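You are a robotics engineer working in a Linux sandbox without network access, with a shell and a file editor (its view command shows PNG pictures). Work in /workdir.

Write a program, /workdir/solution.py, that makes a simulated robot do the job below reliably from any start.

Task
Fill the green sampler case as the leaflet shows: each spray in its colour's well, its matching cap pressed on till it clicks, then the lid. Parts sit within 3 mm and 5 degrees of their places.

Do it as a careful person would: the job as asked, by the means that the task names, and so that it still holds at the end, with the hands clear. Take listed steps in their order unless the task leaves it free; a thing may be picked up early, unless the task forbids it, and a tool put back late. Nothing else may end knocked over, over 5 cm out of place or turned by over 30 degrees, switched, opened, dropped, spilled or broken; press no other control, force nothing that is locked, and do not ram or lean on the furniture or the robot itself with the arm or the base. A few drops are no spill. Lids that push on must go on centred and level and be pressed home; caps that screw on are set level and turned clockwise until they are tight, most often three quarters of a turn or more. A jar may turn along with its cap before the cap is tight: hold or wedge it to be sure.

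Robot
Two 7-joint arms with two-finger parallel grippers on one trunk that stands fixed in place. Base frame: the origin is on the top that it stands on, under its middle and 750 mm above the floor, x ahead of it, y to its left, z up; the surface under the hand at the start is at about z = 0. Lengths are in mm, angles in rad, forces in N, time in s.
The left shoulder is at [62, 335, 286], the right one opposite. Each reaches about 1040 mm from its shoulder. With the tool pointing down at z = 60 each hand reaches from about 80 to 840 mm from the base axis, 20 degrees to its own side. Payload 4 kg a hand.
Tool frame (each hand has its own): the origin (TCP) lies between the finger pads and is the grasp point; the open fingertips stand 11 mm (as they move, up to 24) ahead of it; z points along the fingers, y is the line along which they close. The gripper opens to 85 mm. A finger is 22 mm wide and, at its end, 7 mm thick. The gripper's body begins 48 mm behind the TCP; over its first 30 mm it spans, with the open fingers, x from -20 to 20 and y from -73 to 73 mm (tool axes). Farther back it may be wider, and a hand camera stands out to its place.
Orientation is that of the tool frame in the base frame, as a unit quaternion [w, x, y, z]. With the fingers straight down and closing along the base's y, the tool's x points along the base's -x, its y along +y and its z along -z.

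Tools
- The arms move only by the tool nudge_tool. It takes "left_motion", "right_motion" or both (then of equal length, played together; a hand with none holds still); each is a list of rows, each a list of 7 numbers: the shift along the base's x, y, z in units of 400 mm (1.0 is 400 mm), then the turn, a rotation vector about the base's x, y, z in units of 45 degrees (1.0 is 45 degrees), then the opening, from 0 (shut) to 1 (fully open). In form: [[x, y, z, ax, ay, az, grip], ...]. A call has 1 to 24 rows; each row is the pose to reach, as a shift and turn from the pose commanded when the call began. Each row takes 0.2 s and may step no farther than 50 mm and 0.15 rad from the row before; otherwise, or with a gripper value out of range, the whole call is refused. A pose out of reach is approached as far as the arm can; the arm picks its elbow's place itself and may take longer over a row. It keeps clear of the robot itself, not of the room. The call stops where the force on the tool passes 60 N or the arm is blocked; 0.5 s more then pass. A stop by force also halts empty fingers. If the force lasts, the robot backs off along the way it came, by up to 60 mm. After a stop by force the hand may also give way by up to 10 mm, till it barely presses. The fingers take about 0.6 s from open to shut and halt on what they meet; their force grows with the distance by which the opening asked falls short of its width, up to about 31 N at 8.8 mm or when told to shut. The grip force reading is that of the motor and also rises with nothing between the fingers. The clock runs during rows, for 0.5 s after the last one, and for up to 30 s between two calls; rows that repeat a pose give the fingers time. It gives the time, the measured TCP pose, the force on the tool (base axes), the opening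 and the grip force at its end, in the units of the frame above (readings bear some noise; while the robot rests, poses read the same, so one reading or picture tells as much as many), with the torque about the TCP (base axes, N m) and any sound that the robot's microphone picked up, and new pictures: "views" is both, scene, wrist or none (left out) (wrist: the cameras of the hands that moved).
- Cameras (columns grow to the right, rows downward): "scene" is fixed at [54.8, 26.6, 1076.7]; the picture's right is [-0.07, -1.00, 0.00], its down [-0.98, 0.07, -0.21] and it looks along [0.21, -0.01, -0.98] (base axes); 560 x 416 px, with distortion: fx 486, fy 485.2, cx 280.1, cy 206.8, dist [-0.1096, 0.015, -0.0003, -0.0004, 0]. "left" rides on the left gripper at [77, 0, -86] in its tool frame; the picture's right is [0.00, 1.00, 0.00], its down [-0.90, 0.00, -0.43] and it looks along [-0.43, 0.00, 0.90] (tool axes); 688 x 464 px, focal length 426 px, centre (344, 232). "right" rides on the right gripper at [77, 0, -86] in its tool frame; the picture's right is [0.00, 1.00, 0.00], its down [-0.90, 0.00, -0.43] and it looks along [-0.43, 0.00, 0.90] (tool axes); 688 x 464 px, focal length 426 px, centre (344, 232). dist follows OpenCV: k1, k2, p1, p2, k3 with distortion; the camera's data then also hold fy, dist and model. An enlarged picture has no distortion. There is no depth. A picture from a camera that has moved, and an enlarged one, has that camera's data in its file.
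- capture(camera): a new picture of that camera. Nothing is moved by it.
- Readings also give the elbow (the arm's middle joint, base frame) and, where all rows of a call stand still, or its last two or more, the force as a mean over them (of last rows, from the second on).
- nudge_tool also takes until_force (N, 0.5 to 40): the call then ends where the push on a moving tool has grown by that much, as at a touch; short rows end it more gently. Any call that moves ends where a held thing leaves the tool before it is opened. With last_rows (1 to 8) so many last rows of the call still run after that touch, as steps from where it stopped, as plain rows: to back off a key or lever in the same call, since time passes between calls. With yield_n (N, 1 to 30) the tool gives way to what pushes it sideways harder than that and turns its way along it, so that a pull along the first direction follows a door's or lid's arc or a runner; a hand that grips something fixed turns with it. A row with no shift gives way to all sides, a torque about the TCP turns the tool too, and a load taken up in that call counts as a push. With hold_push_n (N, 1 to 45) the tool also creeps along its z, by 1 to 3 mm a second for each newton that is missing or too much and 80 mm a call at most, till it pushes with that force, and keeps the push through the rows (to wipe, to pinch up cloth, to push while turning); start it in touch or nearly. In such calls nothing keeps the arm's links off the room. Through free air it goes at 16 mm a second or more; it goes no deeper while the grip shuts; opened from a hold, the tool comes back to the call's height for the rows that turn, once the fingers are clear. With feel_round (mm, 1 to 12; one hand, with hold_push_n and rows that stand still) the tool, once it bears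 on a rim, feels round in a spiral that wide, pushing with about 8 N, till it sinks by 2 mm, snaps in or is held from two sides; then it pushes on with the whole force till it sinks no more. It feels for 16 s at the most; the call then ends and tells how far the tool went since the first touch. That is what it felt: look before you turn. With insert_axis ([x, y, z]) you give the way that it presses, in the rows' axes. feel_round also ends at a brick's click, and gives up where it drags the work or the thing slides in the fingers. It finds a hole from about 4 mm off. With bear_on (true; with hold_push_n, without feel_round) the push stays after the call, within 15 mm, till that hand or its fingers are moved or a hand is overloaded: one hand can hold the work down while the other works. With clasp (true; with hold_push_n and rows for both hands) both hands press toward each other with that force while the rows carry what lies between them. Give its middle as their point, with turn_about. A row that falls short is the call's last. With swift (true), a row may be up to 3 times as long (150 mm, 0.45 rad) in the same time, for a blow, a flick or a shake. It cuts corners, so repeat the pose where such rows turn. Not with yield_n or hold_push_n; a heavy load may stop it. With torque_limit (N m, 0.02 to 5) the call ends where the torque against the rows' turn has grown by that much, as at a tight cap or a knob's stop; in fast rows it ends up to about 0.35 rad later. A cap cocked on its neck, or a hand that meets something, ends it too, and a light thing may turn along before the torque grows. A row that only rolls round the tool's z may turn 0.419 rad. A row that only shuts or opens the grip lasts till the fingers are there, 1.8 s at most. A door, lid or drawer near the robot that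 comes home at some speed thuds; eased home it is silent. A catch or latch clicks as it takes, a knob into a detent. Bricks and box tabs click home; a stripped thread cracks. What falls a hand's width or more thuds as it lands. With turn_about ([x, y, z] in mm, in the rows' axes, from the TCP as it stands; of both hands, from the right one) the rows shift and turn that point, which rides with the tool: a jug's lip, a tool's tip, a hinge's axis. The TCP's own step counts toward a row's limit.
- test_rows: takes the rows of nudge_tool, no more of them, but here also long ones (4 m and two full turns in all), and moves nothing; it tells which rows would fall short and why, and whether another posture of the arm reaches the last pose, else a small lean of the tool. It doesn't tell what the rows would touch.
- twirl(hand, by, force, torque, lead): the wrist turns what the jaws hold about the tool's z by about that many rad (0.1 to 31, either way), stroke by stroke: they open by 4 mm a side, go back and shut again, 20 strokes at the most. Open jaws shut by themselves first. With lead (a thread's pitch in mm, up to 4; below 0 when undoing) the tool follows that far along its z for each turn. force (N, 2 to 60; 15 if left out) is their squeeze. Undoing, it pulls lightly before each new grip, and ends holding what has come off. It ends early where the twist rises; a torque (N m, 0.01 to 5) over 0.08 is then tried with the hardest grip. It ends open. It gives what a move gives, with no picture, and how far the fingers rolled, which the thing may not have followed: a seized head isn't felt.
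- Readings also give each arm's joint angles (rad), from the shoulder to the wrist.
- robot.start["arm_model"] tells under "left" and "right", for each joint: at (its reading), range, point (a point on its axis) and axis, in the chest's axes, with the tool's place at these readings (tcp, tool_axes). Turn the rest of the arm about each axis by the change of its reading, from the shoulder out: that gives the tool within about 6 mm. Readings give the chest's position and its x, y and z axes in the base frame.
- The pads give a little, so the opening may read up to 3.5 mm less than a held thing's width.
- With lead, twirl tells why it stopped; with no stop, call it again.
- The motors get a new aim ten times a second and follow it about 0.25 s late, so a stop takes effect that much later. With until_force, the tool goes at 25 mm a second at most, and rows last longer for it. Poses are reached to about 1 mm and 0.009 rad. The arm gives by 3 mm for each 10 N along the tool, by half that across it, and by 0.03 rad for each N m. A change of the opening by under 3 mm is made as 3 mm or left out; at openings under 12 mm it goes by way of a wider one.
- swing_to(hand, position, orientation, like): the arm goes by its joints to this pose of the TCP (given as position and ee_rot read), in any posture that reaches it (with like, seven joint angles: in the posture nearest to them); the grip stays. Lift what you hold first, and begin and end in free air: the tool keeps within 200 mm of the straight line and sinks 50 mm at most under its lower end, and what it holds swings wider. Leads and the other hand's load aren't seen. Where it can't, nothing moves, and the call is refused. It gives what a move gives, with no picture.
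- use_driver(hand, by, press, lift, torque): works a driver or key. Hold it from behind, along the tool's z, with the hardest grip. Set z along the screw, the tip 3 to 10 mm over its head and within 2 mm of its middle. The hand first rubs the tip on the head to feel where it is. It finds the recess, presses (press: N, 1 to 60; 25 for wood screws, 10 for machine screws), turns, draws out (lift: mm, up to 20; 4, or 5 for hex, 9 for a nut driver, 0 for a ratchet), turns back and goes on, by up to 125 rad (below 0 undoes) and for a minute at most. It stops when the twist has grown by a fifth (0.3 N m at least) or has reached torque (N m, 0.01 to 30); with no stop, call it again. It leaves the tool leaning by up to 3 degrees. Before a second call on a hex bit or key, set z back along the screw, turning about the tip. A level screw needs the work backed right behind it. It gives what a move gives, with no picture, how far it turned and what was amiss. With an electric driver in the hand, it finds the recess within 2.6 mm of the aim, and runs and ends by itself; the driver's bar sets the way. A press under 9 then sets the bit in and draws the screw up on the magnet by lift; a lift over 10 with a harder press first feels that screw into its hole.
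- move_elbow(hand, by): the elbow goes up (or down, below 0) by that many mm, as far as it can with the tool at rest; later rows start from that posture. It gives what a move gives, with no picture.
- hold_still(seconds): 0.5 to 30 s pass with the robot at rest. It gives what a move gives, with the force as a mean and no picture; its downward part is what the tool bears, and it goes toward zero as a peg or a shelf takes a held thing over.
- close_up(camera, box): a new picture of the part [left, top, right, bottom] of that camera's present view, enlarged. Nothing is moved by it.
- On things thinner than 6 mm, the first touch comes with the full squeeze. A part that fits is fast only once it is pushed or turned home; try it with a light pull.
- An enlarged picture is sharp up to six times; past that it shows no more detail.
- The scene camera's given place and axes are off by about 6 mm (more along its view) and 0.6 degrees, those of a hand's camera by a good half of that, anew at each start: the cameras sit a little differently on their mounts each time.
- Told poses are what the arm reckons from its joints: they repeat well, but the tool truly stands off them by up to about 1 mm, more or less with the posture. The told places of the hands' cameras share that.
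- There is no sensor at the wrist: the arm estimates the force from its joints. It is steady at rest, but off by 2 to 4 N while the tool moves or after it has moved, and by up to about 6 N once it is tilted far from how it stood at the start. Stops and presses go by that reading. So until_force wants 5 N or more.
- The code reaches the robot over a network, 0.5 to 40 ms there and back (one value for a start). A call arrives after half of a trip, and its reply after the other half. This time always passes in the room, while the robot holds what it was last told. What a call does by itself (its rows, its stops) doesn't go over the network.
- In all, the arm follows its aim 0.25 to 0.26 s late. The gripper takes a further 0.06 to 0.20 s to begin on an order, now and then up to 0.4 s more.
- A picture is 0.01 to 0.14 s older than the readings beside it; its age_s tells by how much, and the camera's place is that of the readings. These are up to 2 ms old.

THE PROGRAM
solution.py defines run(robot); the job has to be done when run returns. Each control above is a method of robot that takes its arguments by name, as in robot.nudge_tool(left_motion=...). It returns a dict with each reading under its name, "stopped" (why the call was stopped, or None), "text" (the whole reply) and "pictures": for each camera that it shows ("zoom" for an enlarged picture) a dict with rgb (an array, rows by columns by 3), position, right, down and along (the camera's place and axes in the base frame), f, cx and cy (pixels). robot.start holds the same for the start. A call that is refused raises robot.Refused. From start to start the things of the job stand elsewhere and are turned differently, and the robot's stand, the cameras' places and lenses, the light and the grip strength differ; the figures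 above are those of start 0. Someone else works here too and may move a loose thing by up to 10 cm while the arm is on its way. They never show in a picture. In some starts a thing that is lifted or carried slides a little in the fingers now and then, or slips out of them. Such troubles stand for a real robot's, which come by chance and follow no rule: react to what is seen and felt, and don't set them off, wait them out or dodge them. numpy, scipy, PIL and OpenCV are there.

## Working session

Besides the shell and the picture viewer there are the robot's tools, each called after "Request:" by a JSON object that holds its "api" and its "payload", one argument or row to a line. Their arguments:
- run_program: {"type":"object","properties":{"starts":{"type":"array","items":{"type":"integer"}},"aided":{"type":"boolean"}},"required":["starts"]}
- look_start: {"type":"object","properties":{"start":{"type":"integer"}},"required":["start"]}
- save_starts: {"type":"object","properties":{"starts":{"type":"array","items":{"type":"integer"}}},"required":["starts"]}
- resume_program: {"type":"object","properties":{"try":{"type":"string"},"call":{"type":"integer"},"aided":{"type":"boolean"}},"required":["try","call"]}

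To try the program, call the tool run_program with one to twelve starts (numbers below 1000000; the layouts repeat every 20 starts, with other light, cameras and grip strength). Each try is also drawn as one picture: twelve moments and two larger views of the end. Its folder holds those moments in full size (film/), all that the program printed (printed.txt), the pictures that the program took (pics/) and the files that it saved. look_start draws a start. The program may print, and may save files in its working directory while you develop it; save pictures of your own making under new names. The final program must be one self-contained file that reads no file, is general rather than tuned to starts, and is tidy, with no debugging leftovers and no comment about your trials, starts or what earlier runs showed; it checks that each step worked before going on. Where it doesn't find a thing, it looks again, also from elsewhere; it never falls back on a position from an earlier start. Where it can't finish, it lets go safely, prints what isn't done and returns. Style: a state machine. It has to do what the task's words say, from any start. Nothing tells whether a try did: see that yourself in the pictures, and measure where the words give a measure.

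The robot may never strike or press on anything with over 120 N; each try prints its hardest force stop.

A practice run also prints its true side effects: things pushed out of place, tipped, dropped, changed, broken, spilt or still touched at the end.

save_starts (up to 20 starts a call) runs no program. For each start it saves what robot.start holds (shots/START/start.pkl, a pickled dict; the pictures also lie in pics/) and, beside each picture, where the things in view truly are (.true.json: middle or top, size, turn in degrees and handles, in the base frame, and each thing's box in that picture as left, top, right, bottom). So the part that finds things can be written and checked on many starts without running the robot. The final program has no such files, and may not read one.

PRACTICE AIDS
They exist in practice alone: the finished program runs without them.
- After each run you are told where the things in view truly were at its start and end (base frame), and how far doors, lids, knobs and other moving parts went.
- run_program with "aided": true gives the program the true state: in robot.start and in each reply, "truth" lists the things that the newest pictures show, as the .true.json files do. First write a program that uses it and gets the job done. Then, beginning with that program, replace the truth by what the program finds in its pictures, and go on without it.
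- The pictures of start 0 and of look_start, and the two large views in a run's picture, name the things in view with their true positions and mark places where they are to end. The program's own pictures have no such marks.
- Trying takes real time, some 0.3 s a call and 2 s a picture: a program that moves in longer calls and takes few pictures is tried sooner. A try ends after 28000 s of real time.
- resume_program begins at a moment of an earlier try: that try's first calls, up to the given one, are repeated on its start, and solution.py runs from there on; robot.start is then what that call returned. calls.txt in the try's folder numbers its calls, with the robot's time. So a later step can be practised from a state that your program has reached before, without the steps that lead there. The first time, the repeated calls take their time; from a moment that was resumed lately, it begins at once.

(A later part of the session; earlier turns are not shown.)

Request:
{"api": "run_program", "payload": {
  "starts": [127,128,129,130,131,132,133,134,135,136,137,138]
}}

```text
start 127: the program ran to its end; ended at 831 s after 433 calls; force stops 0; side effects: none; picture: runs/055_start127/film.png
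truly, at the start (base frame, mm): sampler case middle [310.0, 35.0, 25.0], turned -163.0 degrees; foam insert middle [387.0, 332.0, 32.0], turned -3.0 degrees; sampler lid middle [388.0, -180.0, 44.0], turned -94.0 degrees; yellow sample spray middle [272.0, 219.0, 44.0], turned -94.0 degrees; pink sample spray middle [281.0, 363.0, 44.0], turned -94.0 degrees; purple sample spray middle [269.0, 171.0, 44.0], turned -94.0 degrees; blue sample spray middle [278.0, 315.0, 44.0], turned -94.0 degrees; orange sample spray middle [275.0, 267.0, 44.0], turned -94.0 degrees; yellow spray cap middle [218.0, 173.0, 18.0], turned -147.0 degrees; pink spray cap middle [225.0, -316.0, 9.0], turned -115.0 degrees; purple spray cap middle [283.0, -257.0, 18.0], turned -179.0 degrees; blue spray cap middle [208.0, -244.0, 18.0], turned 169.0 degrees; orange spray cap middle [191.0, -56.0, 18.0], turned 85.0 degrees; sampler leaflet middle [608.0, 46.0, 133.0], turned -88.0 degrees; sampler kit board middle [320.0, 60.0, 11.0], turned -94.0 degrees
truly, at the end (base frame, mm): sampler case middle [314.0, 30.0, 25.0], turned -163.0 degrees; foam insert middle [313.0, 29.0, 35.0], turned 17.0 degrees; sampler lid middle [313.0, 29.0, 76.0], turned -163.0 degrees; yellow sample spray middle [253.0, 10.0, 67.0], turned 110.0 degrees; pink sample spray middle [284.0, 20.0, 67.0], turned -97.0 degrees; purple sample spray middle [314.0, 29.0, 67.0], turned -57.0 degrees; blue sample spray middle [344.0, 38.0, 67.0], turned -85.0 degrees; orange sample spray middle [375.0, 48.0, 67.0], turned -54.0 degrees; yellow spray cap middle [253.0, 10.0, 95.0], turned -157.0 degrees; pink spray cap middle [284.0, 20.0, 95.0], turned 18.0 degrees; purple spray cap middle [314.0, 29.0, 95.0], turned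 1.0 degrees; blue spray cap middle [344.0, 38.0, 95.0], turned -174.0 degrees; orange spray cap middle [375.0, 48.0, 95.0], turned 32.0 degrees
Trouble: the right arm stopped short (stopped in row 9 (right hand): the held thing left the tool; the commanded pose is now the measured one).
Trouble: the left arm finds no free way.
The sampler case is filled and closed.

start 128: the program ran to its end; ended at 869 s after 442 calls; force stops 0; side effects: none; picture: runs/055_start128/film.png
truly, at the start (base frame, mm): sampler case middle [318.0, -37.0, 25.0], turned 77.0 degrees; foam insert middle [322.0, 292.0, 32.0], turned 142.0 degrees; sampler lid middle [361.0, -236.0, 44.0], turned -90.0 degrees; yellow sample spray middle [220.0, 155.0, 44.0], turned -90.0 degrees; pink sample spray middle [219.0, 299.0, 44.0], turned -90.0 degrees; purple sample spray middle [220.0, 107.0, 44.0], turned -90.0 degrees; blue sample spray middle [219.0, 251.0, 44.0], turned -90.0 degrees; orange sample spray middle [220.0, 203.0, 44.0], turned -90.0 degrees; yellow spray cap middle [300.0, 136.0, 18.0], turned -162.0 degrees; pink spray cap middle [273.0, -279.0, 18.0], turned -12.0 degrees; purple spray cap middle [125.0, -289.0, 11.0], turned -156.0 degrees; blue spray cap middle [182.0, -270.0, 18.0], turned 58.0 degrees; orange spray cap middle [198.0, -149.0, 18.0], turned 165.0 degrees; sampler leaflet middle [559.0, -61.0, 133.0], turned -84.0 degrees; sampler kit board middle [278.0, -1.0, 11.0], turned -90.0 degrees
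truly, at the end (base frame, mm): sampler case middle [320.0, -28.0, 25.0], turned 77.0 degrees; foam insert middle [320.0, -27.0, 35.0], turned 76.0 degrees; sampler lid middle [320.0, -27.0, 76.0], turned 76.0 degrees; yellow sample spray middle [305.0, -90.0, 67.0], turned 180.0 degrees; pink sample spray middle [313.0, -58.0, 67.0], turned 51.0 degrees; purple sample spray middle [320.0, -27.0, 67.0], turned 137.0 degrees; blue sample spray middle [328.0, 4.0, 67.0], turned -83.0 degrees; orange sample spray middle [336.0, 36.0, 67.0], turned 151.0 degrees; yellow spray cap middle [305.0, -90.0, 95.0], turned -178.0 degrees; pink spray cap middle [313.0, -58.0, 95.0], turned 62.0 degrees; purple spray cap middle [320.0, -27.0, 95.0], turned -109.0 degrees; blue spray cap middle [328.0, 4.0, 95.0], turned 82.0 degrees; orange spray cap middle [336.0, 36.0, 95.0], turned 151.0 degrees
The sampler case is filled and closed.

start 129: the program ran to its end; ended at 819 s after 422 calls; force stops 0; side effects: none; picture: runs/055_start129/film.png
truly, at the start (base frame, mm): sampler case middle [349.0, 71.0, 25.0], turned 17.0 degrees; foam insert middle [417.0, 360.0, 32.0], turned -165.0 degrees; sampler lid middle [441.0, -132.0, 44.0], turned -93.0 degrees; yellow sample spray middle [274.0, 206.0, 44.0], turned -90.0 degrees; pink sample spray middle [274.0, 350.0, 44.0], turned -90.0 degrees; purple sample spray middle [274.0, 158.0, 44.0], turned -90.0 degrees; blue sample spray middle [274.0, 302.0, 44.0], turned -90.0 degrees; orange sample spray middle [274.0, 254.0, 44.0], turned -90.0 degrees; yellow spray cap middle [345.0, -107.0, 17.0], turned 20.0 degrees; pink spray cap middle [177.0, -250.0, 9.0], turned 145.0 degrees; purple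 spray cap middle [329.0, -285.0, 18.0], turned 88.0 degrees; blue spray cap middle [207.0, -317.0, 9.0], turned -98.0 degrees; orange spray cap middle [205.0, -169.0, 17.0], turned -40.0 degrees; sampler leaflet middle [599.0, 81.0, 133.0], turned -95.0 degrees; sampler kit board middle [331.0, 50.0, 11.0], turned -90.0 degrees
truly, at the end (base frame, mm): sampler case middle [354.0, 69.0, 25.0], turned 16.0 degrees; foam insert middle [354.0, 68.0, 35.0], turned 16.0 degrees; sampler lid middle [354.0, 68.0, 76.0], turned -164.0 degrees; yellow sample spray middle [293.0, 50.0, 67.0], turned -28.0 degrees; pink sample spray middle [323.0, 60.0, 67.0], turned -88.0 degrees; purple sample spray middle [354.0, 68.0, 67.0], turned 32.0 degrees; blue sample spray middle [385.0, 77.0, 67.0], turned -88.0 degrees; orange sample spray middle [416.0, 86.0, 67.0], turned -47.0 degrees; yellow spray cap middle [293.0, 50.0, 95.0], turned -178.0 degrees; pink spray cap middle [323.0, 60.0, 95.0], turned 18.0 degrees; purple spray cap middle [354.0, 68.0, 95.0], turned 32.0 degrees; blue spray cap middle [385.0, 77.0, 95.0], turned -92.0 degrees; orange spray cap middle [416.0, 86.0, 95.0], turned 1.0 degrees
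The sampler case is filled and closed.

start 130: the program ran to its end; ended at 853 s after 455 calls; force stops 0; side effects: none; picture: runs/055_start130/film.png
truly, at the start (base frame, mm): sampler case middle [252.0, 52.0, 25.0], turned 128.0 degrees; foam insert middle [423.0, 191.0, 32.0], turned 109.0 degrees; sampler lid middle [407.0, -166.0, 44.0], turned -91.0 degrees; yellow sample spray middle [275.0, 228.0, 44.0], turned -91.0 degrees; pink sample spray middle [277.0, 372.0, 44.0], turned -91.0 degrees; purple sample spray middle [274.0, 180.0, 44.0], turned -91.0 degrees; blue sample spray middle [276.0, 324.0, 44.0], turned -91.0 degrees; orange sample spray middle [275.0, 276.0, 44.0], turned -91.0 degrees; yellow spray cap middle [239.0, -142.0, 18.0], turned 18.0 degrees; pink spray cap middle [224.0, -102.0, 18.0], turned -119.0 degrees; purple spray cap middle [308.0, -64.0, 18.0], turned -72.0 degrees; blue spray cap middle [338.0, -235.0, 18.0], turned 9.0 degrees; orange spray cap middle [307.0, -181.0, 18.0], turned 51.0 degrees; sampler leaflet middle [622.0, -43.0, 133.0], turned -92.0 degrees; sampler kit board middle [329.0, 71.0, 11.0], turned -91.0 degrees
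truly, at the end (base frame, mm): sampler case middle [253.0, 54.0, 25.0], turned 127.0 degrees; foam insert middle [254.0, 54.0, 35.0], turned 127.0 degrees; sampler lid middle [254.0, 54.0, 76.0], turned -53.0 degrees; yellow sample spray middle [293.0, 3.0, 67.0], turned -18.0 degrees; pink sample spray middle [273.0, 28.0, 67.0], turned 79.0 degrees; purple sample spray middle [254.0, 54.0, 67.0], turned 169.0 degrees; blue sample spray middle [235.0, 78.0, 67.0], turned -158.0 degrees; orange sample spray middle [215.0, 105.0, 67.0], turned 51.0 degrees; yellow spray cap middle [293.0, 3.0, 95.0], turned -18.0 degrees; pink spray cap middle [273.0, 28.0, 95.0], turned -158.0 degrees; purple spray cap middle [254.0, 54.0, 95.0], turned 112.0 degrees; blue spray cap middle [235.0, 78.0, 95.0], turned 73.0 degrees; orange spray cap middle [215.0, 105.0, 95.0], turned 163.0 degrees
The sampler case is filled and closed.

start 131: the program ran to its end; ended at 948 s after 484 calls; force stops 0; side effects: none; picture: runs/055_start131/film.png
truly, at the start (base frame, mm): sampler case middle [317.0, -2.0, 25.0], turned -56.0 degrees; foam insert middle [324.0, 225.0, 32.0], turned 132.0 degrees; sampler lid middle [335.0, -222.0, 44.0], turned 16.0 degrees; yellow sample spray middle [223.0, 156.0, 44.0], turned -90.0 degrees; pink sample spray middle [223.0, 300.0, 44.0], turned -90.0 degrees; purple sample spray middle [223.0, 108.0, 44.0], turned -90.0 degrees; blue sample spray middle [223.0, 252.0, 44.0], turned -90.0 degrees; orange sample spray middle [223.0, 204.0, 44.0], turned -90.0 degrees; yellow spray cap middle [216.0, -316.0, 18.0], turned 74.0 degrees; pink spray cap middle [186.0, -264.0, 18.0], turned 59.0 degrees; purple spray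 cap middle [426.0, -297.0, 11.0], turned 12.0 degrees; blue spray cap middle [322.0, -359.0, 9.0], turned -59.0 degrees; orange spray cap middle [221.0, -116.0, 18.0], turned 82.0 degrees; sampler leaflet middle [551.0, -89.0, 133.0], turned -90.0 degrees; sampler kit board middle [281.0, 0.0, 11.0], turned -90.0 degrees
truly, at the end (base frame, mm): sampler case middle [322.0, -1.0, 25.0], turned -56.0 degrees; foam insert middle [323.0, -2.0, 35.0], turned 124.0 degrees; sampler lid middle [323.0, -1.0, 76.0], turned 124.0 degrees; yellow sample spray middle [359.0, -55.0, 67.0], turned -137.0 degrees; pink sample spray middle [341.0, -27.0, 67.0], turned 98.0 degrees; purple sample spray middle [323.0, -1.0, 67.0], turned -160.0 degrees; blue sample spray middle [305.0, 26.0, 67.0], turned -79.0 degrees; orange sample spray middle [287.0, 51.0, 67.0], turned 49.0 degrees; yellow spray cap middle [359.0, -55.0, 95.0], turned -110.0 degrees; pink spray cap middle [341.0, -27.0, 95.0], turned 139.0 degrees; purple spray cap middle [323.0, -1.0, 95.0], turned -11.0 degrees; blue spray cap middle [305.0, 26.0, 95.0], turned 139.0 degrees; orange spray cap middle [287.0, 51.0, 95.0], turned 69.0 degrees
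Trouble: the insert is not where it was.
The sampler case is filled and closed.

start 132: the program ran to its end; ended at 944 s after 502 calls; force stops 0; side effects: none; picture: runs/055_start132/film.png
truly, at the start (base frame, mm): sampler case middle [363.0, 16.0, 25.0], turned -96.0 degrees; foam insert middle [405.0, 352.0, 32.0], turned -14.0 degrees; sampler lid middle [404.0, -193.0, 44.0], turned -91.0 degrees; yellow sample spray middle [272.0, 201.0, 44.0], turned -91.0 degrees; pink sample spray middle [275.0, 345.0, 44.0], turned -91.0 degrees; purple sample spray middle [271.0, 153.0, 44.0], turned -91.0 degrees; blue sample spray middle [274.0, 297.0, 44.0], turned -91.0 degrees; orange sample spray middle [273.0, 249.0, 44.0], turned -91.0 degrees; yellow spray cap middle [305.0, 159.0, 18.0], turned 91.0 degrees; pink spray cap middle [242.0, -333.0, 9.0], turned 46.0 degrees; purple spray cap middle [334.0, -281.0, 18.0], turned 64.0 degrees; blue spray cap middle [476.0, -281.0, 9.0], turned -51.0 degrees; orange spray cap middle [170.0, -265.0, 8.0], turned 139.0 degrees; sampler leaflet middle [626.0, 88.0, 133.0], turned -92.0 degrees; sampler kit board middle [326.0, 44.0, 11.0], turned -91.0 degrees
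truly, at the end (base frame, mm): sampler case middle [361.0, 18.0, 25.0], turned -96.0 degrees; foam insert middle [361.0, 18.0, 35.0], turned -96.0 degrees; sampler lid middle [360.0, 19.0, 76.0], turned 84.0 degrees; yellow sample spray middle [368.0, 82.0, 67.0], turned 8.0 degrees; pink sample spray middle [364.0, 50.0, 67.0], turned 159.0 degrees; purple sample spray middle [361.0, 18.0, 67.0], turned -120.0 degrees; blue sample spray middle [358.0, -14.0, 67.0], turned 152.0 degrees; orange sample spray middle [354.0, -45.0, 67.0], turned -171.0 degrees; yellow spray cap middle [368.0, 82.0, 95.0], turned -61.0 degrees; pink spray cap middle [364.0, 50.0, 95.0], turned -99.0 degrees; purple spray cap middle [361.0, 18.0, 95.0], turned -81.0 degrees; blue spray cap middle [358.0, -14.0, 95.0], turned 100.0 degrees; orange spray cap middle [354.0, -45.0, 95.0], turned -1.0 degrees
Trouble: the yellow cap is not where it was.
The sampler case is filled and closed.

start 133: the program ran to its end; ended at 939 s after 486 calls; force stops 0; side effects: none; picture: runs/055_start133/film.png
truly, at the start (base frame, mm): sampler case middle [368.0, 20.0, 25.0], turned 177.0 degrees; foam insert middle [398.0, 360.0, 32.0], turned -116.0 degrees; sampler lid middle [415.0, -188.0, 44.0], turned -88.0 degrees; yellow sample spray middle [262.0, 199.0, 44.0], turned -88.0 degrees; pink sample spray middle [258.0, 342.0, 44.0], turned -88.0 degrees; purple sample spray middle [264.0, 151.0, 44.0], turned -88.0 degrees; blue sample spray middle [259.0, 294.0, 44.0], turned -88.0 degrees; orange sample spray middle [261.0, 246.0, 44.0], turned -88.0 degrees; yellow spray cap middle [323.0, -246.0, 18.0], turned -54.0 degrees; pink spray cap middle [278.0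, -309.0, 9.0], turned -13.0 degrees; purple spray cap middle [224.0, 173.0, 18.0], turned -60.0 degrees; blue spray cap middle [345.0, -150.0, 18.0], turned -131.0 degrees; orange spray cap middle [223.0, -240.0, 18.0], turned 12.0 degrees; sampler leaflet middle [600.0, 107.0, 133.0], turned -93.0 degrees; sampler kit board middle [325.0, 44.0, 11.0], turned -88.0 degrees
truly, at the end (base frame, mm): sampler case middle [379.0, 21.0, 25.0], turned 177.0 degrees; foam insert middle [379.0, 22.0, 35.0], turned -3.0 degrees; sampler lid middle [379.0, 21.0, 76.0], turned -3.0 degrees; yellow sample spray middle [315.0, 26.0, 67.0], turned 129.0 degrees; pink sample spray middle [348.0, 24.0, 67.0], turned -118.0 degrees; purple sample spray middle [380.0, 22.0, 67.0], turned 0.0 degrees; blue sample spray middle [412.0, 19.0, 67.0], turned -155.0 degrees; orange sample spray middle [444.0, 18.0, 67.0], turned -104.0 degrees; yellow spray cap middle [315.0, 26.0, 95.0], turned 162.0 degrees; pink spray cap middle [348.0, 24.0, 95.0], turned 47.0 degrees; purple spray cap middle [380.0, 22.0, 95.0], turned -18.0 degrees; blue spray cap middle [412.0, 19.0, 95.0], turned -18.0 degrees; orange spray cap middle [444.0, 18.0, 95.0], turned 63.0 degrees
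Trouble: the blue spray did not go home.
The sampler case is filled and closed.

start 134: the program ran to its end; ended at 917 s after 474 calls; force stops 0; side effects: none; picture: runs/055_start134/film.png
truly, at the start (base frame, mm): sampler case middle [382.0, 42.0, 25.0], turned -132.0 degrees; foam insert middle [394.0, 206.0, 32.0], turned 144.0 degrees; sampler lid middle [405.0, -209.0, 44.0], turned -74.0 degrees; yellow sample spray middle [274.0, 200.0, 44.0], turned -90.0 degrees; pink sample spray middle [274.0, 344.0, 44.0], turned -90.0 degrees; purple sample spray middle [274.0, 152.0, 44.0], turned -90.0 degrees; blue sample spray middle [274.0, 296.0, 44.0], turned -90.0 degrees; orange sample spray middle [274.0, 248.0, 44.0], turned -90.0 degrees; yellow spray cap middle [250.0, -140.0, 18.0], turned -48.0 degrees; pink spray cap middle [233.0, -322.0, 9.0], turned 1.0 degrees; purple spray cap middle [185.0, -113.0, 11.0], turned 135.0 degrees; blue spray cap middle [185.0, -221.0, 8.0], turned 175.0 degrees; orange spray cap middle [318.0, -175.0, 18.0], turned 11.0 degrees; sampler leaflet middle [607.0, 32.0, 133.0], turned -87.0 degrees; sampler kit board middle [331.0, 44.0, 11.0], turned -90.0 degrees
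truly, at the end (base frame, mm): sampler case middle [389.0, 53.0, 25.0], turned -132.0 degrees; foam insert middle [389.0, 54.0, 35.0], turned 48.0 degrees; sampler lid middle [390.0, 54.0, 76.0], turned 48.0 degrees; yellow sample spray middle [347.0, 7.0, 67.0], turned 2.0 degrees; pink sample spray middle [368.0, 30.0, 67.0], turned -59.0 degrees; purple sample spray middle [390.0, 54.0, 67.0], turned 48.0 degrees; blue sample spray middle [411.0, 78.0, 67.0], turned -57.0 degrees; orange sample spray middle [433.0, 102.0, 67.0], turned -22.0 degrees; yellow spray cap middle [347.0, 7.0, 95.0], turned -150.0 degrees; pink spray cap middle [368.0, 30.0, 95.0], turned 64.0 degrees; purple spray cap middle [390.0, 54.0, 95.0], turned 124.0 degrees; blue spray cap middle [411.0, 78.0, 95.0], turned 44.0 degrees; orange spray cap middle [433.0, 102.0, 95.0], turned 43.0 degrees
The sampler case is filled and closed.

start 135: the program ran to its end; ended at 873 s after 450 calls; force stops 0; side effects: none; picture: runs/055_start135/film.png
truly, at the start (base frame, mm): sampler case middle [223.0, 21.0, 25.0], turned 136.0 degrees; foam insert middle [351.0, 231.0, 32.0], turned 94.0 degrees; sampler lid middle [364.0, -205.0, 44.0], turned -91.0 degrees; yellow sample spray middle [229.0, 188.0, 44.0], turned -91.0 degrees; pink sample spray middle [231.0, 332.0, 44.0], turned -91.0 degrees; purple sample spray middle [229.0, 140.0, 44.0], turned -91.0 degrees; blue sample spray middle [231.0, 284.0, 44.0], turned -91.0 degrees; orange sample spray middle [230.0, 236.0, 44.0], turned -91.0 degrees; yellow spray cap middle [214.0, -168.0, 18.0], turned 20.0 degrees; pink spray cap middle [299.0, -303.0, 18.0], turned 17.0 degrees; purple spray cap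 middle [257.0, -111.0, 18.0], turned 6.0 degrees; blue spray cap middle [173.0, -117.0, 18.0], turned -108.0 degrees; orange spray cap middle [125.0, -277.0, 11.0], turned 161.0 degrees; sampler leaflet middle [548.0, -16.0, 133.0], turned -90.0 degrees; sampler kit board middle [285.0, 31.0, 11.0], turned -91.0 degrees
truly, at the end (base frame, mm): sampler case middle [217.0, 26.0, 25.0], turned 136.0 degrees; foam insert middle [216.0, 26.0, 35.0], turned 136.0 degrees; sampler lid middle [216.0, 26.0, 76.0], turned 136.0 degrees; yellow sample spray middle [262.0, -19.0, 67.0], turned -113.0 degrees; pink sample spray middle [239.0, 4.0, 67.0], turned 115.0 degrees; purple sample spray middle [216.0, 27.0, 67.0], turned -145.0 degrees; blue sample spray middle [192.0, 48.0, 67.0], turned -68.0 degrees; orange sample spray middle [170.0, 71.0, 67.0], turned -128.0 degrees; yellow spray cap middle [262.0, -19.0, 95.0], turned -18.0 degrees; pink spray cap middle [239.0, 4.0, 95.0], turned 52.0 degrees; purple spray cap middle [216.0, 27.0, 95.0], turned 151.0 degrees; blue spray cap middle [192.0, 48.0, 95.0], turned 41.0 degrees; orange spray cap middle [170.0, 71.0, 95.0], turned -97.0 degrees
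The sampler case is filled and closed.

start 136: the program ran to its end; ended at 872 s after 456 calls; force stops 0; side effects: none; picture: runs/055_start136/film.png
truly, at the start (base frame, mm): sampler case middle [262.0, -9.0, 25.0], turned -15.0 degrees; foam insert middle [417.0, 301.0, 32.0], turned 93.0 degrees; sampler lid middle [414.0, -154.0, 44.0], turned 81.0 degrees; yellow sample spray middle [259.0, 202.0, 44.0], turned -91.0 degrees; pink sample spray middle [261.0, 346.0, 44.0], turned -91.0 degrees; purple sample spray middle [258.0, 154.0, 44.0], turned -91.0 degrees; blue sample spray middle [260.0, 298.0, 44.0], turned -91.0 degrees; orange sample spray middle [260.0, 250.0, 44.0], turned -91.0 degrees; yellow spray cap middle [334.0, 206.0, 18.0], turned -160.0 degrees; pink spray cap middle [301.0, -269.0, 18.0], turned 156.0 degrees; purple spray cap middle [287.0, -90.0, 18.0], turned 148.0 degrees; blue spray cap middle [227.0, -308.0, 9.0], turned 101.0 degrees; orange spray cap middle [358.0, -317.0, 9.0], turned -59.0 degrees; sampler leaflet middle [585.0, 76.0, 133.0], turned -86.0 degrees; sampler kit board middle [314.0, 45.0, 11.0], turned -91.0 degrees
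truly, at the end (base frame, mm): sampler case middle [262.0, -5.0, 25.0], turned -14.0 degrees; foam insert middle [262.0, -5.0, 35.0], turned 166.0 degrees; sampler lid middle [263.0, -4.0, 76.0], turned 166.0 degrees; yellow sample spray middle [324.0, -21.0, 67.0], turned -83.0 degrees; pink sample spray middle [293.0, -12.0, 67.0], turned 55.0 degrees; purple sample spray middle [262.0, -3.0, 67.0], turned 153.0 degrees; blue sample spray middle [232.0, 4.0, 67.0], turned 69.0 degrees; orange sample spray middle [201.0, 11.0, 67.0], turned 125.0 degrees; yellow spray cap middle [324.0, -21.0, 95.0], turned 10.0 degrees; pink spray cap middle [293.0, -12.0, 95.0], turned 138.0 degrees; purple spray cap middle [262.0, -3.0, 95.0], turned 70.0 degrees; blue spray cap middle [232.0, 4.0, 95.0], turned 77.0 degrees; orange spray cap middle [201.0, 11.0, 95.0], turned 155.0 degrees
Trouble: the insert is not where it was.
The sampler case is filled and closed.

start 137: the program ran to its end; ended at 816 s after 436 calls; force stops 0; side effects: none; picture: runs/055_start137/film.png
truly, at the start (base frame, mm): sampler case middle [286.0, 78.0, 25.0], turned -24.0 degrees; foam insert middle [457.0, 355.0, 32.0], turned -141.0 degrees; sampler lid middle [480.0, -220.0, 43.0], turned -14.0 degrees; yellow sample spray middle [273.0, 206.0, 44.0], turned -90.0 degrees; pink sample spray middle [273.0, 350.0, 44.0], turned -90.0 degrees; purple sample spray middle [273.0, 158.0, 44.0], turned -90.0 degrees; blue sample spray middle [273.0, 302.0, 44.0], turned -90.0 degrees; orange sample spray middle [273.0, 254.0, 44.0], turned -90.0 degrees; yellow spray cap middle [363.0, -107.0, 18.0], turned 107.0 degrees; pink spray cap middle [447.0, -346.0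, 9.0], turned -27.0 degrees; purple spray cap middle [204.0, 192.0, 18.0], turned -148.0 degrees; blue spray cap middle [291.0, -311.0, 9.0], turned 173.0 degrees; orange spray cap middle [325.0, -207.0, 18.0], turned -72.0 degrees; sampler leaflet middle [594.0, 53.0, 133.0], turned -88.0 degrees; sampler kit board middle [331.0, 50.0, 11.0], turned -90.0 degrees
truly, at the end (base frame, mm): sampler case middle [291.0, 71.0, 25.0], turned -23.0 degrees; foam insert middle [290.0, 71.0, 35.0], turned -23.0 degrees; sampler lid middle [289.0, 71.0, 76.0], turned 157.0 degrees; yellow sample spray middle [231.0, 97.0, 67.0], turned -144.0 degrees; pink sample spray middle [261.0, 84.0, 67.0], turned -133.0 degrees; purple sample spray middle [290.0, 70.0, 67.0], turned -113.0 degrees; blue sample spray middle [320.0, 58.0, 67.0], turned -147.0 degrees; orange sample spray middle [349.0, 46.0, 67.0], turned -90.0 degrees; yellow spray cap middle [231.0, 97.0, 95.0], turned 142.0 degrees; pink spray cap middle [261.0, 84.0, 95.0], turned 50.0 degrees; purple spray cap middle [290.0, 70.0, 95.0], turned -8.0 degrees; blue spray cap middle [320.0, 58.0, 95.0], turned -9.0 degrees; orange spray cap middle [349.0, 46.0, 95.0], turned -8.0 degrees
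The sampler case is filled and closed.

start 138: the program ran to its end; ended at 885 s after 445 calls; force stops 0; side effects: none; picture: runs/055_start138/film.png
truly, at the start (base frame, mm): sampler case middle [370.0, 17.0, 25.0], turned -171.0 degrees; foam insert middle [407.0, 343.0, 32.0], turned -165.0 degrees; sampler lid middle [491.0, -215.0, 42.0], turned 177.0 degrees; yellow sample spray middle [273.0, 206.0, 44.0], turned -90.0 degrees; pink sample spray middle [273.0, 350.0, 44.0], turned -90.0 degrees; purple sample spray middle [273.0, 158.0, 44.0], turned -90.0 degrees; blue sample spray middle [273.0, 302.0, 44.0], turned -90.0 degrees; orange sample spray middle [273.0, 254.0, 44.0], turned -90.0 degrees; yellow spray cap middle [289.0, -279.0, 18.0], turned 50.0 degrees; pink spray cap middle [327.0, -313.0, 9.0], turned 131.0 degrees; purple spray cap middle [229.0, -222.0, 18.0], turned 86.0 degrees; blue spray cap middle [181.0, -89.0, 9.0], turned -75.0 degrees; orange spray cap middle [228.0, -120.0, 18.0], turned 116.0 degrees; sampler leaflet middle [621.0, 64.0, 133.0], turned -87.0 degrees; sampler kit board middle [331.0, 50.0, 11.0], turned -90.0 degrees
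truly, at the end (base frame, mm): sampler case middle [375.0, 20.0, 25.0], turned -171.0 degrees; foam insert middle [376.0, 21.0, 35.0], turned 9.0 degrees; sampler lid middle [376.0, 21.0, 76.0], turned 9.0 degrees; yellow sample spray middle [313.0, 10.0, 67.0], turned 129.0 degrees; pink sample spray middle [345.0, 16.0, 67.0], turned -98.0 degrees; purple sample spray middle [376.0, 20.0, 67.0], turned 11.0 degrees; blue sample spray middle [408.0, 26.0, 67.0], turned -118.0 degrees; orange sample spray middle [440.0, 32.0, 67.0], turned -61.0 degrees; yellow spray cap middle [313.0, 10.0, 95.0], turned -171.0 degrees; pink spray cap middle [345.0, 16.0, 95.0], turned 8.0 degrees; purple spray cap middle [376.0, 20.0, 95.0], turned -36.0 degrees; blue spray cap middle [408.0, 26.0, 95.0], turned 11.0 degrees; orange spray cap middle [440.0, 32.0, 95.0], turned -16.0 degrees
The sampler case is filled and closed.
```

Request:
{"api": "run_program", "payload": {
  "starts": [139,140,141,142,143,144,145,146]
}}

```text
start 139: the program ran to its end; ended at 827 s after 433 calls; force stops 0; side effects: none; picture: runs/056_start139/film.png
truly, at the start (base frame, mm): sampler case middle [318.0, 13.0, 25.0], turned -89.0 degrees; foam insert middle [366.0, 270.0, 32.0], turned 62.0 degrees; sampler lid middle [397.0, -221.0, 44.0], turned -89.0 degrees; yellow sample spray middle [250.0, 168.0, 44.0], turned -89.0 degrees; pink sample spray middle [247.0, 312.0, 44.0], turned -89.0 degrees; purple sample spray middle [251.0, 120.0, 44.0], turned -89.0 degrees; blue sample spray middle [248.0, 264.0, 44.0], turned -89.0 degrees; orange sample spray middle [249.0, 216.0, 44.0], turned -89.0 degrees; yellow spray cap middle [200.0, -252.0,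 18.0], turned -1.0 degrees; pink spray cap middle [335.0, -110.0, 18.0], turned 71.0 degrees; purple spray cap middle [199.0, -202.0, 18.0], turned 57.0 degrees; blue spray cap middle [315.0, -220.0, 18.0], turned 63.0 degrees; orange spray cap middle [311.0, -355.0, 9.0], turned -132.0 degrees; sampler leaflet middle [623.0, -67.0, 133.0], turned -91.0 degrees; sampler kit board middle [310.0, 13.0, 11.0], turned -89.0 degrees
truly, at the end (base frame, mm): sampler case middle [317.0, 20.0, 25.0], turned -89.0 degrees; foam insert middle [316.0, 21.0, 35.0], turned 91.0 degrees; sampler lid middle [316.0, 21.0, 76.0], turned 91.0 degrees; yellow sample spray middle [318.0, -43.0, 67.0], turned -31.0 degrees; pink sample spray middle [317.0, -11.0, 67.0], turned 59.0 degrees; purple sample spray middle [316.0, 21.0, 67.0], turned -177.0 degrees; blue sample spray middle [315.0, 53.0, 67.0], turned -70.0 degrees; orange sample spray middle [315.0, 85.0, 67.0], turned 166.0 degrees; yellow spray cap middle [318.0, -43.0, 95.0], turned -123.0 degrees; pink spray cap middle [317.0, -11.0, 95.0], turned 76.0 degrees; purple spray cap middle [316.0, 21.0, 95.0], turned 76.0 degrees; blue spray cap middle [315.0, 53.0, 95.0], turned -164.0 degrees; orange spray cap middle [315.0, 85.0, 95.0], turned -105.0 degrees
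The sampler case is filled and closed.

start 140: the program ran to its end; ended at 798 s after 416 calls; force stops 0; side effects: none; picture: runs/056_start140/film.png
truly, at the start (base frame, mm): sampler case middle [284.0, 73.0, 25.0], turned -162.0 degrees; foam insert middle [469.0, 359.0, 32.0], turned -129.0 degrees; sampler lid middle [417.0, -188.0, 44.0], turned -90.0 degrees; yellow sample spray middle [275.0, 202.0, 44.0], turned -90.0 degrees; pink sample spray middle [274.0, 346.0, 44.0], turned -90.0 degrees; purple sample spray middle [275.0, 154.0, 44.0], turned -90.0 degrees; blue sample spray middle [274.0, 298.0, 44.0], turned -90.0 degrees; orange sample spray middle [275.0, 250.0, 44.0], turned -90.0 degrees; yellow spray cap middle [361.0, -80.0, 18.0], turned -169.0 degrees; pink spray cap middle [226.0, -283.0, 18.0], turned 167.0 degrees; purple spray cap middle [175.0, -137.0, 8.0], turned -166.0 degrees; blue spray cap middle [364.0, -289.0, 18.0], turned -174.0 degrees; orange spray cap middle [177.0, -55.0, 9.0], turned 172.0 degrees; sampler leaflet middle [622.0, 0.0, 133.0], turned -87.0 degrees; sampler kit board middle [333.0, 46.0, 11.0], turned -90.0 degrees
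truly, at the end (base frame, mm): sampler case middle [283.0, 68.0, 25.0], turned -162.0 degrees; foam insert middle [283.0, 67.0, 35.0], turned -162.0 degrees; sampler lid middle [282.0, 67.0, 76.0], turned -162.0 degrees; yellow sample spray middle [344.0, 87.0, 67.0], turned 123.0 degrees; pink sample spray middle [313.0, 76.0, 67.0], turned 100.0 degrees; purple sample spray middle [283.0, 66.0, 67.0], turned -140.0 degrees; blue sample spray middle [253.0, 58.0, 67.0], turned 105.0 degrees; orange sample spray middle [222.0, 46.0, 67.0], turned 138.0 degrees; yellow spray cap middle [344.0, 87.0, 95.0], turned 3.0 degrees; pink spray cap middle [313.0, 76.0, 95.0], turned -55.0 degrees; purple spray cap middle [283.0, 66.0, 95.0], turned -11.0 degrees; blue spray cap middle [253.0, 58.0, 95.0], turned -148.0 degrees; orange spray cap middle [222.0, 46.0, 95.0], turned -130.0 degrees
Trouble: the pink cap is not where it was.
The sampler case is filled and closed.

start 141: the program ran to its end; ended at 998 s after 495 calls; force stops 0; side effects: none; picture: runs/056_start141/film.png
truly, at the start (base frame, mm): sampler case middle [327.0, 53.0, 25.0], turned 136.0 degrees; foam insert middle [323.0, 314.0, 32.0], turned -112.0 degrees; sampler lid middle [362.0, -226.0, 44.0], turned -90.0 degrees; yellow sample spray middle [222.0, 165.0, 44.0], turned -90.0 degrees; pink sample spray middle [223.0, 309.0, 44.0], turned -90.0 degrees; purple sample spray middle [222.0, 117.0, 44.0], turned -90.0 degrees; blue sample spray middle [223.0, 261.0, 44.0], turned -90.0 degrees; orange sample spray middle [222.0, 213.0, 44.0], turned -90.0 degrees; yellow spray cap middle [259.0, -172.0, 18.0], turned -153.0 degrees; pink spray cap middle [215.0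, -320.0, 18.0], turned -19.0 degrees; purple spray cap middle [117.0, -125.0, 8.0], turned -145.0 degrees; blue spray cap middle [284.0, -344.0, 8.0], turned -93.0 degrees; orange spray cap middle [166.0, -224.0, 18.0], turned -152.0 degrees; sampler leaflet middle [561.0, 56.0, 133.0], turned -86.0 degrees; sampler kit board middle [280.0, 9.0, 11.0], turned -90.0 degrees
truly, at the end (base frame, mm): sampler case middle [323.0, 55.0, 25.0], turned 136.0 degrees; foam insert middle [322.0, 55.0, 35.0], turned 136.0 degrees; sampler lid middle [322.0, 56.0, 76.0], turned 136.0 degrees; yellow sample spray middle [369.0, 11.0, 67.0], turned 28.0 degrees; pink sample spray middle [345.0, 33.0, 67.0], turned 95.0 degrees; purple sample spray middle [322.0, 55.0, 67.0], turned 81.0 degrees; blue sample spray middle [300.0, 78.0, 67.0], turned 121.0 degrees; orange sample spray middle [276.0, 101.0, 67.0], turned -135.0 degrees; yellow spray cap middle [369.0, 11.0, 95.0], turned -69.0 degrees; pink spray cap middle [345.0, 33.0, 95.0], turned 150.0 degrees; purple spray cap middle [322.0, 55.0, 95.0], turned 91.0 degrees; blue spray cap middle [300.0, 78.0, 95.0], turned 121.0 degrees; orange spray cap middle [276.0, 101.0, 95.0], turned 141.0 degrees
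The sampler case is filled and closed.

start 142: the program ran to its end; ended at 138 s after 64 calls; force stops 0; side effects: none; picture: runs/056_start142/film.png
truly, at the start (base frame, mm): sampler case middle [365.0, 25.0, 25.0], turned 28.0 degrees; foam insert middle [486.0, 332.0, 30.0], turned 23.0 degrees; sampler lid middle [381.0, -199.0, 44.0], turned 95.0 degrees; yellow sample spray middle [275.0, 199.0, 44.0], turned -90.0 degrees; pink sample spray middle [276.0, 343.0, 44.0], turned -90.0 degrees; purple sample spray middle [275.0, 151.0, 44.0], turned -90.0 degrees; blue sample spray middle [276.0, 295.0, 44.0], turned -90.0 degrees; orange sample spray middle [275.0, 247.0, 44.0], turned -90.0 degrees; yellow spray cap middle [290.0, -250.0, 18.0], turned -98.0 degrees; pink spray cap middle [362.0, -72.0, 18.0], turned 134.0 degrees; purple spray cap middle [187.0, -185.0, 9.0], turned -159.0 degrees; blue spray cap middle [228.0, -136.0, 18.0], turned -94.0 degrees; orange spray cap middle [262.0, -310.0, 9.0], turned -158.0 degrees; sampler leaflet middle [606.0, 20.0, 133.0], turned -88.0 degrees; sampler kit board middle [333.0, 43.0, 11.0], turned -90.0 degrees
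truly, at the end (base frame, mm): sampler case middle [365.0, 25.0, 25.0], turned 28.0 degrees; foam insert middle [573.0, 283.0, 23.0], turned 15.0 degrees; sampler lid middle [381.0, -199.0, 44.0], turned 95.0 degrees; yellow sample spray middle [275.0, 199.0, 44.0], turned -90.0 degrees; pink sample spray middle [276.0, 343.0, 44.0], turned -90.0 degrees; purple sample spray middle [275.0, 151.0, 44.0], turned -90.0 degrees; blue sample spray middle [276.0, 295.0, 44.0], turned -90.0 degrees; orange sample spray middle [275.0, 247.0, 44.0], turned -90.0 degrees; yellow spray cap middle [292.0, -250.0, 17.0], turned -13.0 degrees; pink spray cap middle [363.0, -70.0, 17.0], turned 56.0 degrees; purple spray cap middle [187.0, -185.0, 9.0], turned -159.0 degrees; blue spray cap middle [230.0, -136.0, 17.0], turned -10.0 degrees; orange spray cap middle [262.0, -310.0, 9.0], turned -158.0 degrees
Trouble: the insert is not where it was.
Trouble: no hand can take the insert.
Trouble: no hand can take the insert.
Trouble: no hand can take the insert.
Trouble: no hand can take the insert.
Trouble: no hand can take the insert.
Trouble: no hand can take the insert.
Trouble: no hand can take the insert.
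Trouble: no hand can take the insert.
Trouble: no hand can take the insert.
Trouble: no hand can take the insert.
Trouble: no hand can take the insert.
Trouble: no hand can take the insert.
Trouble: no hand can take the insert.
Trouble: no hand can take the insert.
Not in place: insert, yellow spray, pink spray, purple spray, blue spray, orange spray, yellow cap, pink cap, purple cap, blue cap, orange cap, lid.

start 143: the program ran to its end; ended at 853 s after 441 calls; force stops 0; side effects: none; picture: runs/056_start143/film.png
truly, at the start (base frame, mm): sampler case middle [298.0, -45.0, 25.0], turned -134.0 degrees; foam insert middle [398.0, 310.0, 32.0], turned -67.0 degrees; sampler lid middle [364.0, -235.0, 44.0], turned -90.0 degrees; yellow sample spray middle [224.0, 156.0, 44.0], turned -90.0 degrees; pink sample spray middle [224.0, 300.0, 44.0], turned -90.0 degrees; purple sample spray middle [224.0, 108.0, 44.0], turned -90.0 degrees; blue sample spray middle [224.0, 252.0, 44.0], turned -90.0 degrees; orange sample spray middle [224.0, 204.0, 44.0], turned -90.0 degrees; yellow spray cap middle [132.0, -182.0, 9.0], turned -61.0 degrees; pink spray cap middle [428.0, -292.0, 9.0], turned -79.0 degrees; purple spray cap middle [230.0, -282.0, 18.0], turned 103.0 degrees; blue spray cap middle [148.0, -364.0, 9.0], turned 62.0 degrees; orange spray cap middle [283.0, -212.0, 18.0], turned -60.0 degrees; sampler leaflet middle [572.0, -37.0, 133.0], turned -94.0 degrees; sampler kit board middle [281.0, 0.0, 11.0], turned -90.0 degrees
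truly, at the end (base frame, mm): sampler case middle [300.0, -39.0, 25.0], turned -135.0 degrees; foam insert middle [300.0, -38.0, 35.0], turned 45.0 degrees; sampler lid middle [301.0, -37.0, 76.0], turned 45.0 degrees; yellow sample spray middle [256.0, -83.0, 67.0], turned -107.0 degrees; pink sample spray middle [278.0, -60.0, 67.0], turned 33.0 degrees; purple sample spray middle [300.0, -37.0, 67.0], turned 120.0 degrees; blue sample spray middle [323.0, -14.0, 67.0], turned -158.0 degrees; orange sample spray middle [345.0, 8.0, 67.0], turned 139.0 degrees; yellow spray cap middle [256.0, -83.0, 95.0], turned -141.0 degrees; pink spray cap middle [278.0, -60.0, 95.0], turned 31.0 degrees; purple spray cap middle [300.0, -37.0, 95.0], turned 60.0 degrees; blue spray cap middle [323.0, -14.0, 95.0], turned 60.0 degrees; orange spray cap middle [345.0, 8.0, 95.0], turned 31.0 degrees
Trouble: the right arm stopped short (out of reach).
The sampler case is filled and closed.

start 144: the program ran to its end; ended at 818 s after 408 calls; force stops 0; side effects: none; picture: runs/056_start144/film.png
truly, at the start (base frame, mm): sampler case middle [280.0, 39.0, 25.0], turned -44.0 degrees; foam insert middle [388.0, 359.0, 32.0], turned -102.0 degrees; sampler lid middle [388.0, -180.0, 44.0], turned -91.0 degrees; yellow sample spray middle [258.0, 214.0, 44.0], turned -91.0 degrees; pink sample spray middle [262.0, 358.0, 44.0], turned -91.0 degrees; purple sample spray middle [257.0, 166.0, 44.0], turned -91.0 degrees; blue sample spray middle [260.0, 310.0, 44.0], turned -91.0 degrees; orange sample spray middle [259.0, 262.0, 44.0], turned -91.0 degrees; yellow spray cap middle [196.0, -208.0, 18.0], turned 175.0 degrees; pink spray cap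 middle [185.0, -264.0, 18.0], turned -62.0 degrees; purple spray cap middle [303.0, -75.0, 18.0], turned -6.0 degrees; blue spray cap middle [292.0, -269.0, 18.0], turned -25.0 degrees; orange spray cap middle [243.0, -309.0, 9.0], turned -8.0 degrees; sampler leaflet middle [608.0, 41.0, 133.0], turned -95.0 degrees; sampler kit board middle [311.0, 57.0, 11.0], turned -91.0 degrees
truly, at the end (base frame, mm): sampler case middle [281.0, 46.0, 25.0], turned -44.0 degrees; foam insert middle [282.0, 46.0, 35.0], turned 136.0 degrees; sampler lid middle [283.0, 46.0, 76.0], turned -44.0 degrees; yellow sample spray middle [329.0, 2.0, 67.0], turned -72.0 degrees; pink sample spray middle [305.0, 23.0, 67.0], turned 55.0 degrees; purple sample spray middle [282.0, 46.0, 67.0], turned 120.0 degrees; blue sample spray middle [259.0, 68.0, 67.0], turned 86.0 degrees; orange sample spray middle [236.0, 91.0, 67.0], turned -129.0 degrees; yellow spray cap middle [329.0, 2.0, 95.0], turned -29.0 degrees; pink spray cap middle [305.0, 23.0, 95.0], turned -139.0 degrees; purple spray cap middle [282.0, 46.0, 95.0], turned 72.0 degrees; blue spray cap middle [259.0, 68.0, 95.0], turned -149.0 degrees; orange spray cap middle [236.0, 91.0, 95.0], turned 131.0 degrees
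The sampler case is filled and closed.

start 145: the program ran to its end; ended at 847 s after 448 calls; force stops 0; side effects: none; picture: runs/056_start145/film.png
truly, at the start (base frame, mm): sampler case middle [212.0, 40.0, 25.0], turned 170.0 degrees; foam insert middle [320.0, 254.0, 32.0], turned -89.0 degrees; sampler lid middle [418.0, -268.0, 44.0], turned 2.0 degrees; yellow sample spray middle [223.0, 156.0, 44.0], turned -90.0 degrees; pink sample spray middle [223.0, 300.0, 44.0], turned -90.0 degrees; purple sample spray middle [223.0, 108.0, 44.0], turned -90.0 degrees; blue sample spray middle [223.0, 252.0, 44.0], turned -90.0 degrees; orange sample spray middle [223.0, 204.0, 44.0], turned -90.0 degrees; yellow spray cap middle [256.0, -291.0, 17.0], turned 87.0 degrees; pink spray cap middle [133.0, -193.0, 9.0], turned -137.0 degrees; purple spray cap middle [132.0, -354.0, 8.0], turned -125.0 degrees; blue spray cap middle [311.0, -184.0, 17.0], turned 79.0 degrees; orange spray cap middle [273.0, -221.0, 17.0], turned 45.0 degrees; sampler leaflet middle [555.0, 58.0, 133.0], turned -86.0 degrees; sampler kit board middle [281.0, 0.0, 11.0], turned -90.0 degrees
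truly, at the end (base frame, mm): sampler case middle [213.0, 44.0, 25.0], turned 169.0 degrees; foam insert middle [214.0, 44.0, 35.0], turned 169.0 degrees; sampler lid middle [215.0, 44.0, 76.0], turned 169.0 degrees; yellow sample spray middle [277.0, 33.0, 67.0], turned 16.0 degrees; pink sample spray middle [246.0, 38.0, 67.0], turned 144.0 degrees; purple sample spray middle [214.0, 45.0, 67.0], turned -113.0 degrees; blue sample spray middle [183.0, 50.0, 67.0], turned -24.0 degrees; orange sample spray middle [151.0, 56.0, 67.0], turned 104.0 degrees; yellow spray cap middle [277.0, 33.0, 95.0], turned -26.0 degrees; pink spray cap middle [246.0, 38.0, 95.0], turned -93.0 degrees; purple spray cap middle [214.0, 45.0, 95.0], turned 25.0 degrees; blue spray cap middle [183.0, 50.0, 95.0], turned -96.0 degrees; orange spray cap middle [151.0, 56.0, 95.0], turned -96.0 degrees
Trouble: the pink cap did not go home.
The sampler case is filled and closed.

start 146: the program ran to its end; ended at 851 s after 447 calls; force stops 0; side effects: none; picture: runs/056_start146/film.png
truly, at the start (base frame, mm): sampler case middle [378.0, 52.0, 25.0], turned 93.0 degrees; foam insert middle [406.0, 319.0, 32.0], turned 99.0 degrees; sampler lid middle [384.0, -212.0, 44.0], turned -94.0 degrees; yellow sample spray middle [271.0, 160.0, 44.0], turned -89.0 degrees; pink sample spray middle [269.0, 304.0, 44.0], turned -89.0 degrees; purple sample spray middle [272.0, 112.0, 44.0], turned -89.0 degrees; blue sample spray middle [270.0, 256.0, 44.0], turned -89.0 degrees; orange sample spray middle [270.0, 208.0, 44.0], turned -89.0 degrees; yellow spray cap middle [182.0, -126.0, 8.0], turned -163.0 degrees; pink spray cap middle [326.0, -379.0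, 8.0], turned -13.0 degrees; purple spray cap middle [452.0, -319.0, 18.0], turned 90.0 degrees; blue spray cap middle [264.0, -263.0, 18.0], turned -40.0 degrees; orange spray cap middle [391.0, -347.0, 8.0], turned -123.0 degrees; sampler leaflet middle [593.0, 89.0, 133.0], turned -88.0 degrees; sampler kit board middle [332.0, 5.0, 11.0], turned -89.0 degrees
truly, at the end (base frame, mm): sampler case middle [377.0, 61.0, 25.0], turned 93.0 degrees; foam insert middle [376.0, 62.0, 35.0], turned 93.0 degrees; sampler lid middle [376.0, 62.0, 76.0], turned 93.0 degrees; yellow sample spray middle [380.0, -2.0, 67.0], turned 99.0 degrees; pink sample spray middle [378.0, 30.0, 67.0], turned -46.0 degrees; purple sample spray middle [376.0, 62.0, 67.0], turned -18.0 degrees; blue sample spray middle [375.0, 93.0, 67.0], turned -16.0 degrees; orange sample spray middle [373.0, 126.0, 67.0], turned 18.0 degrees; yellow spray cap middle [380.0, -2.0, 95.0], turned -10.0 degrees; pink spray cap middle [378.0, 30.0, 95.0], turned -102.0 degrees; purple spray cap middle [376.0, 62.0, 95.0], turned 179.0 degrees; blue spray cap middle [375.0, 93.0, 95.0], turned -1.0 degrees; orange spray cap middle [373.0, 126.0, 95.0], turned 98.0 degrees
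Trouble: the yellow cap is not where it was.
The sampler case is filled and closed.
```

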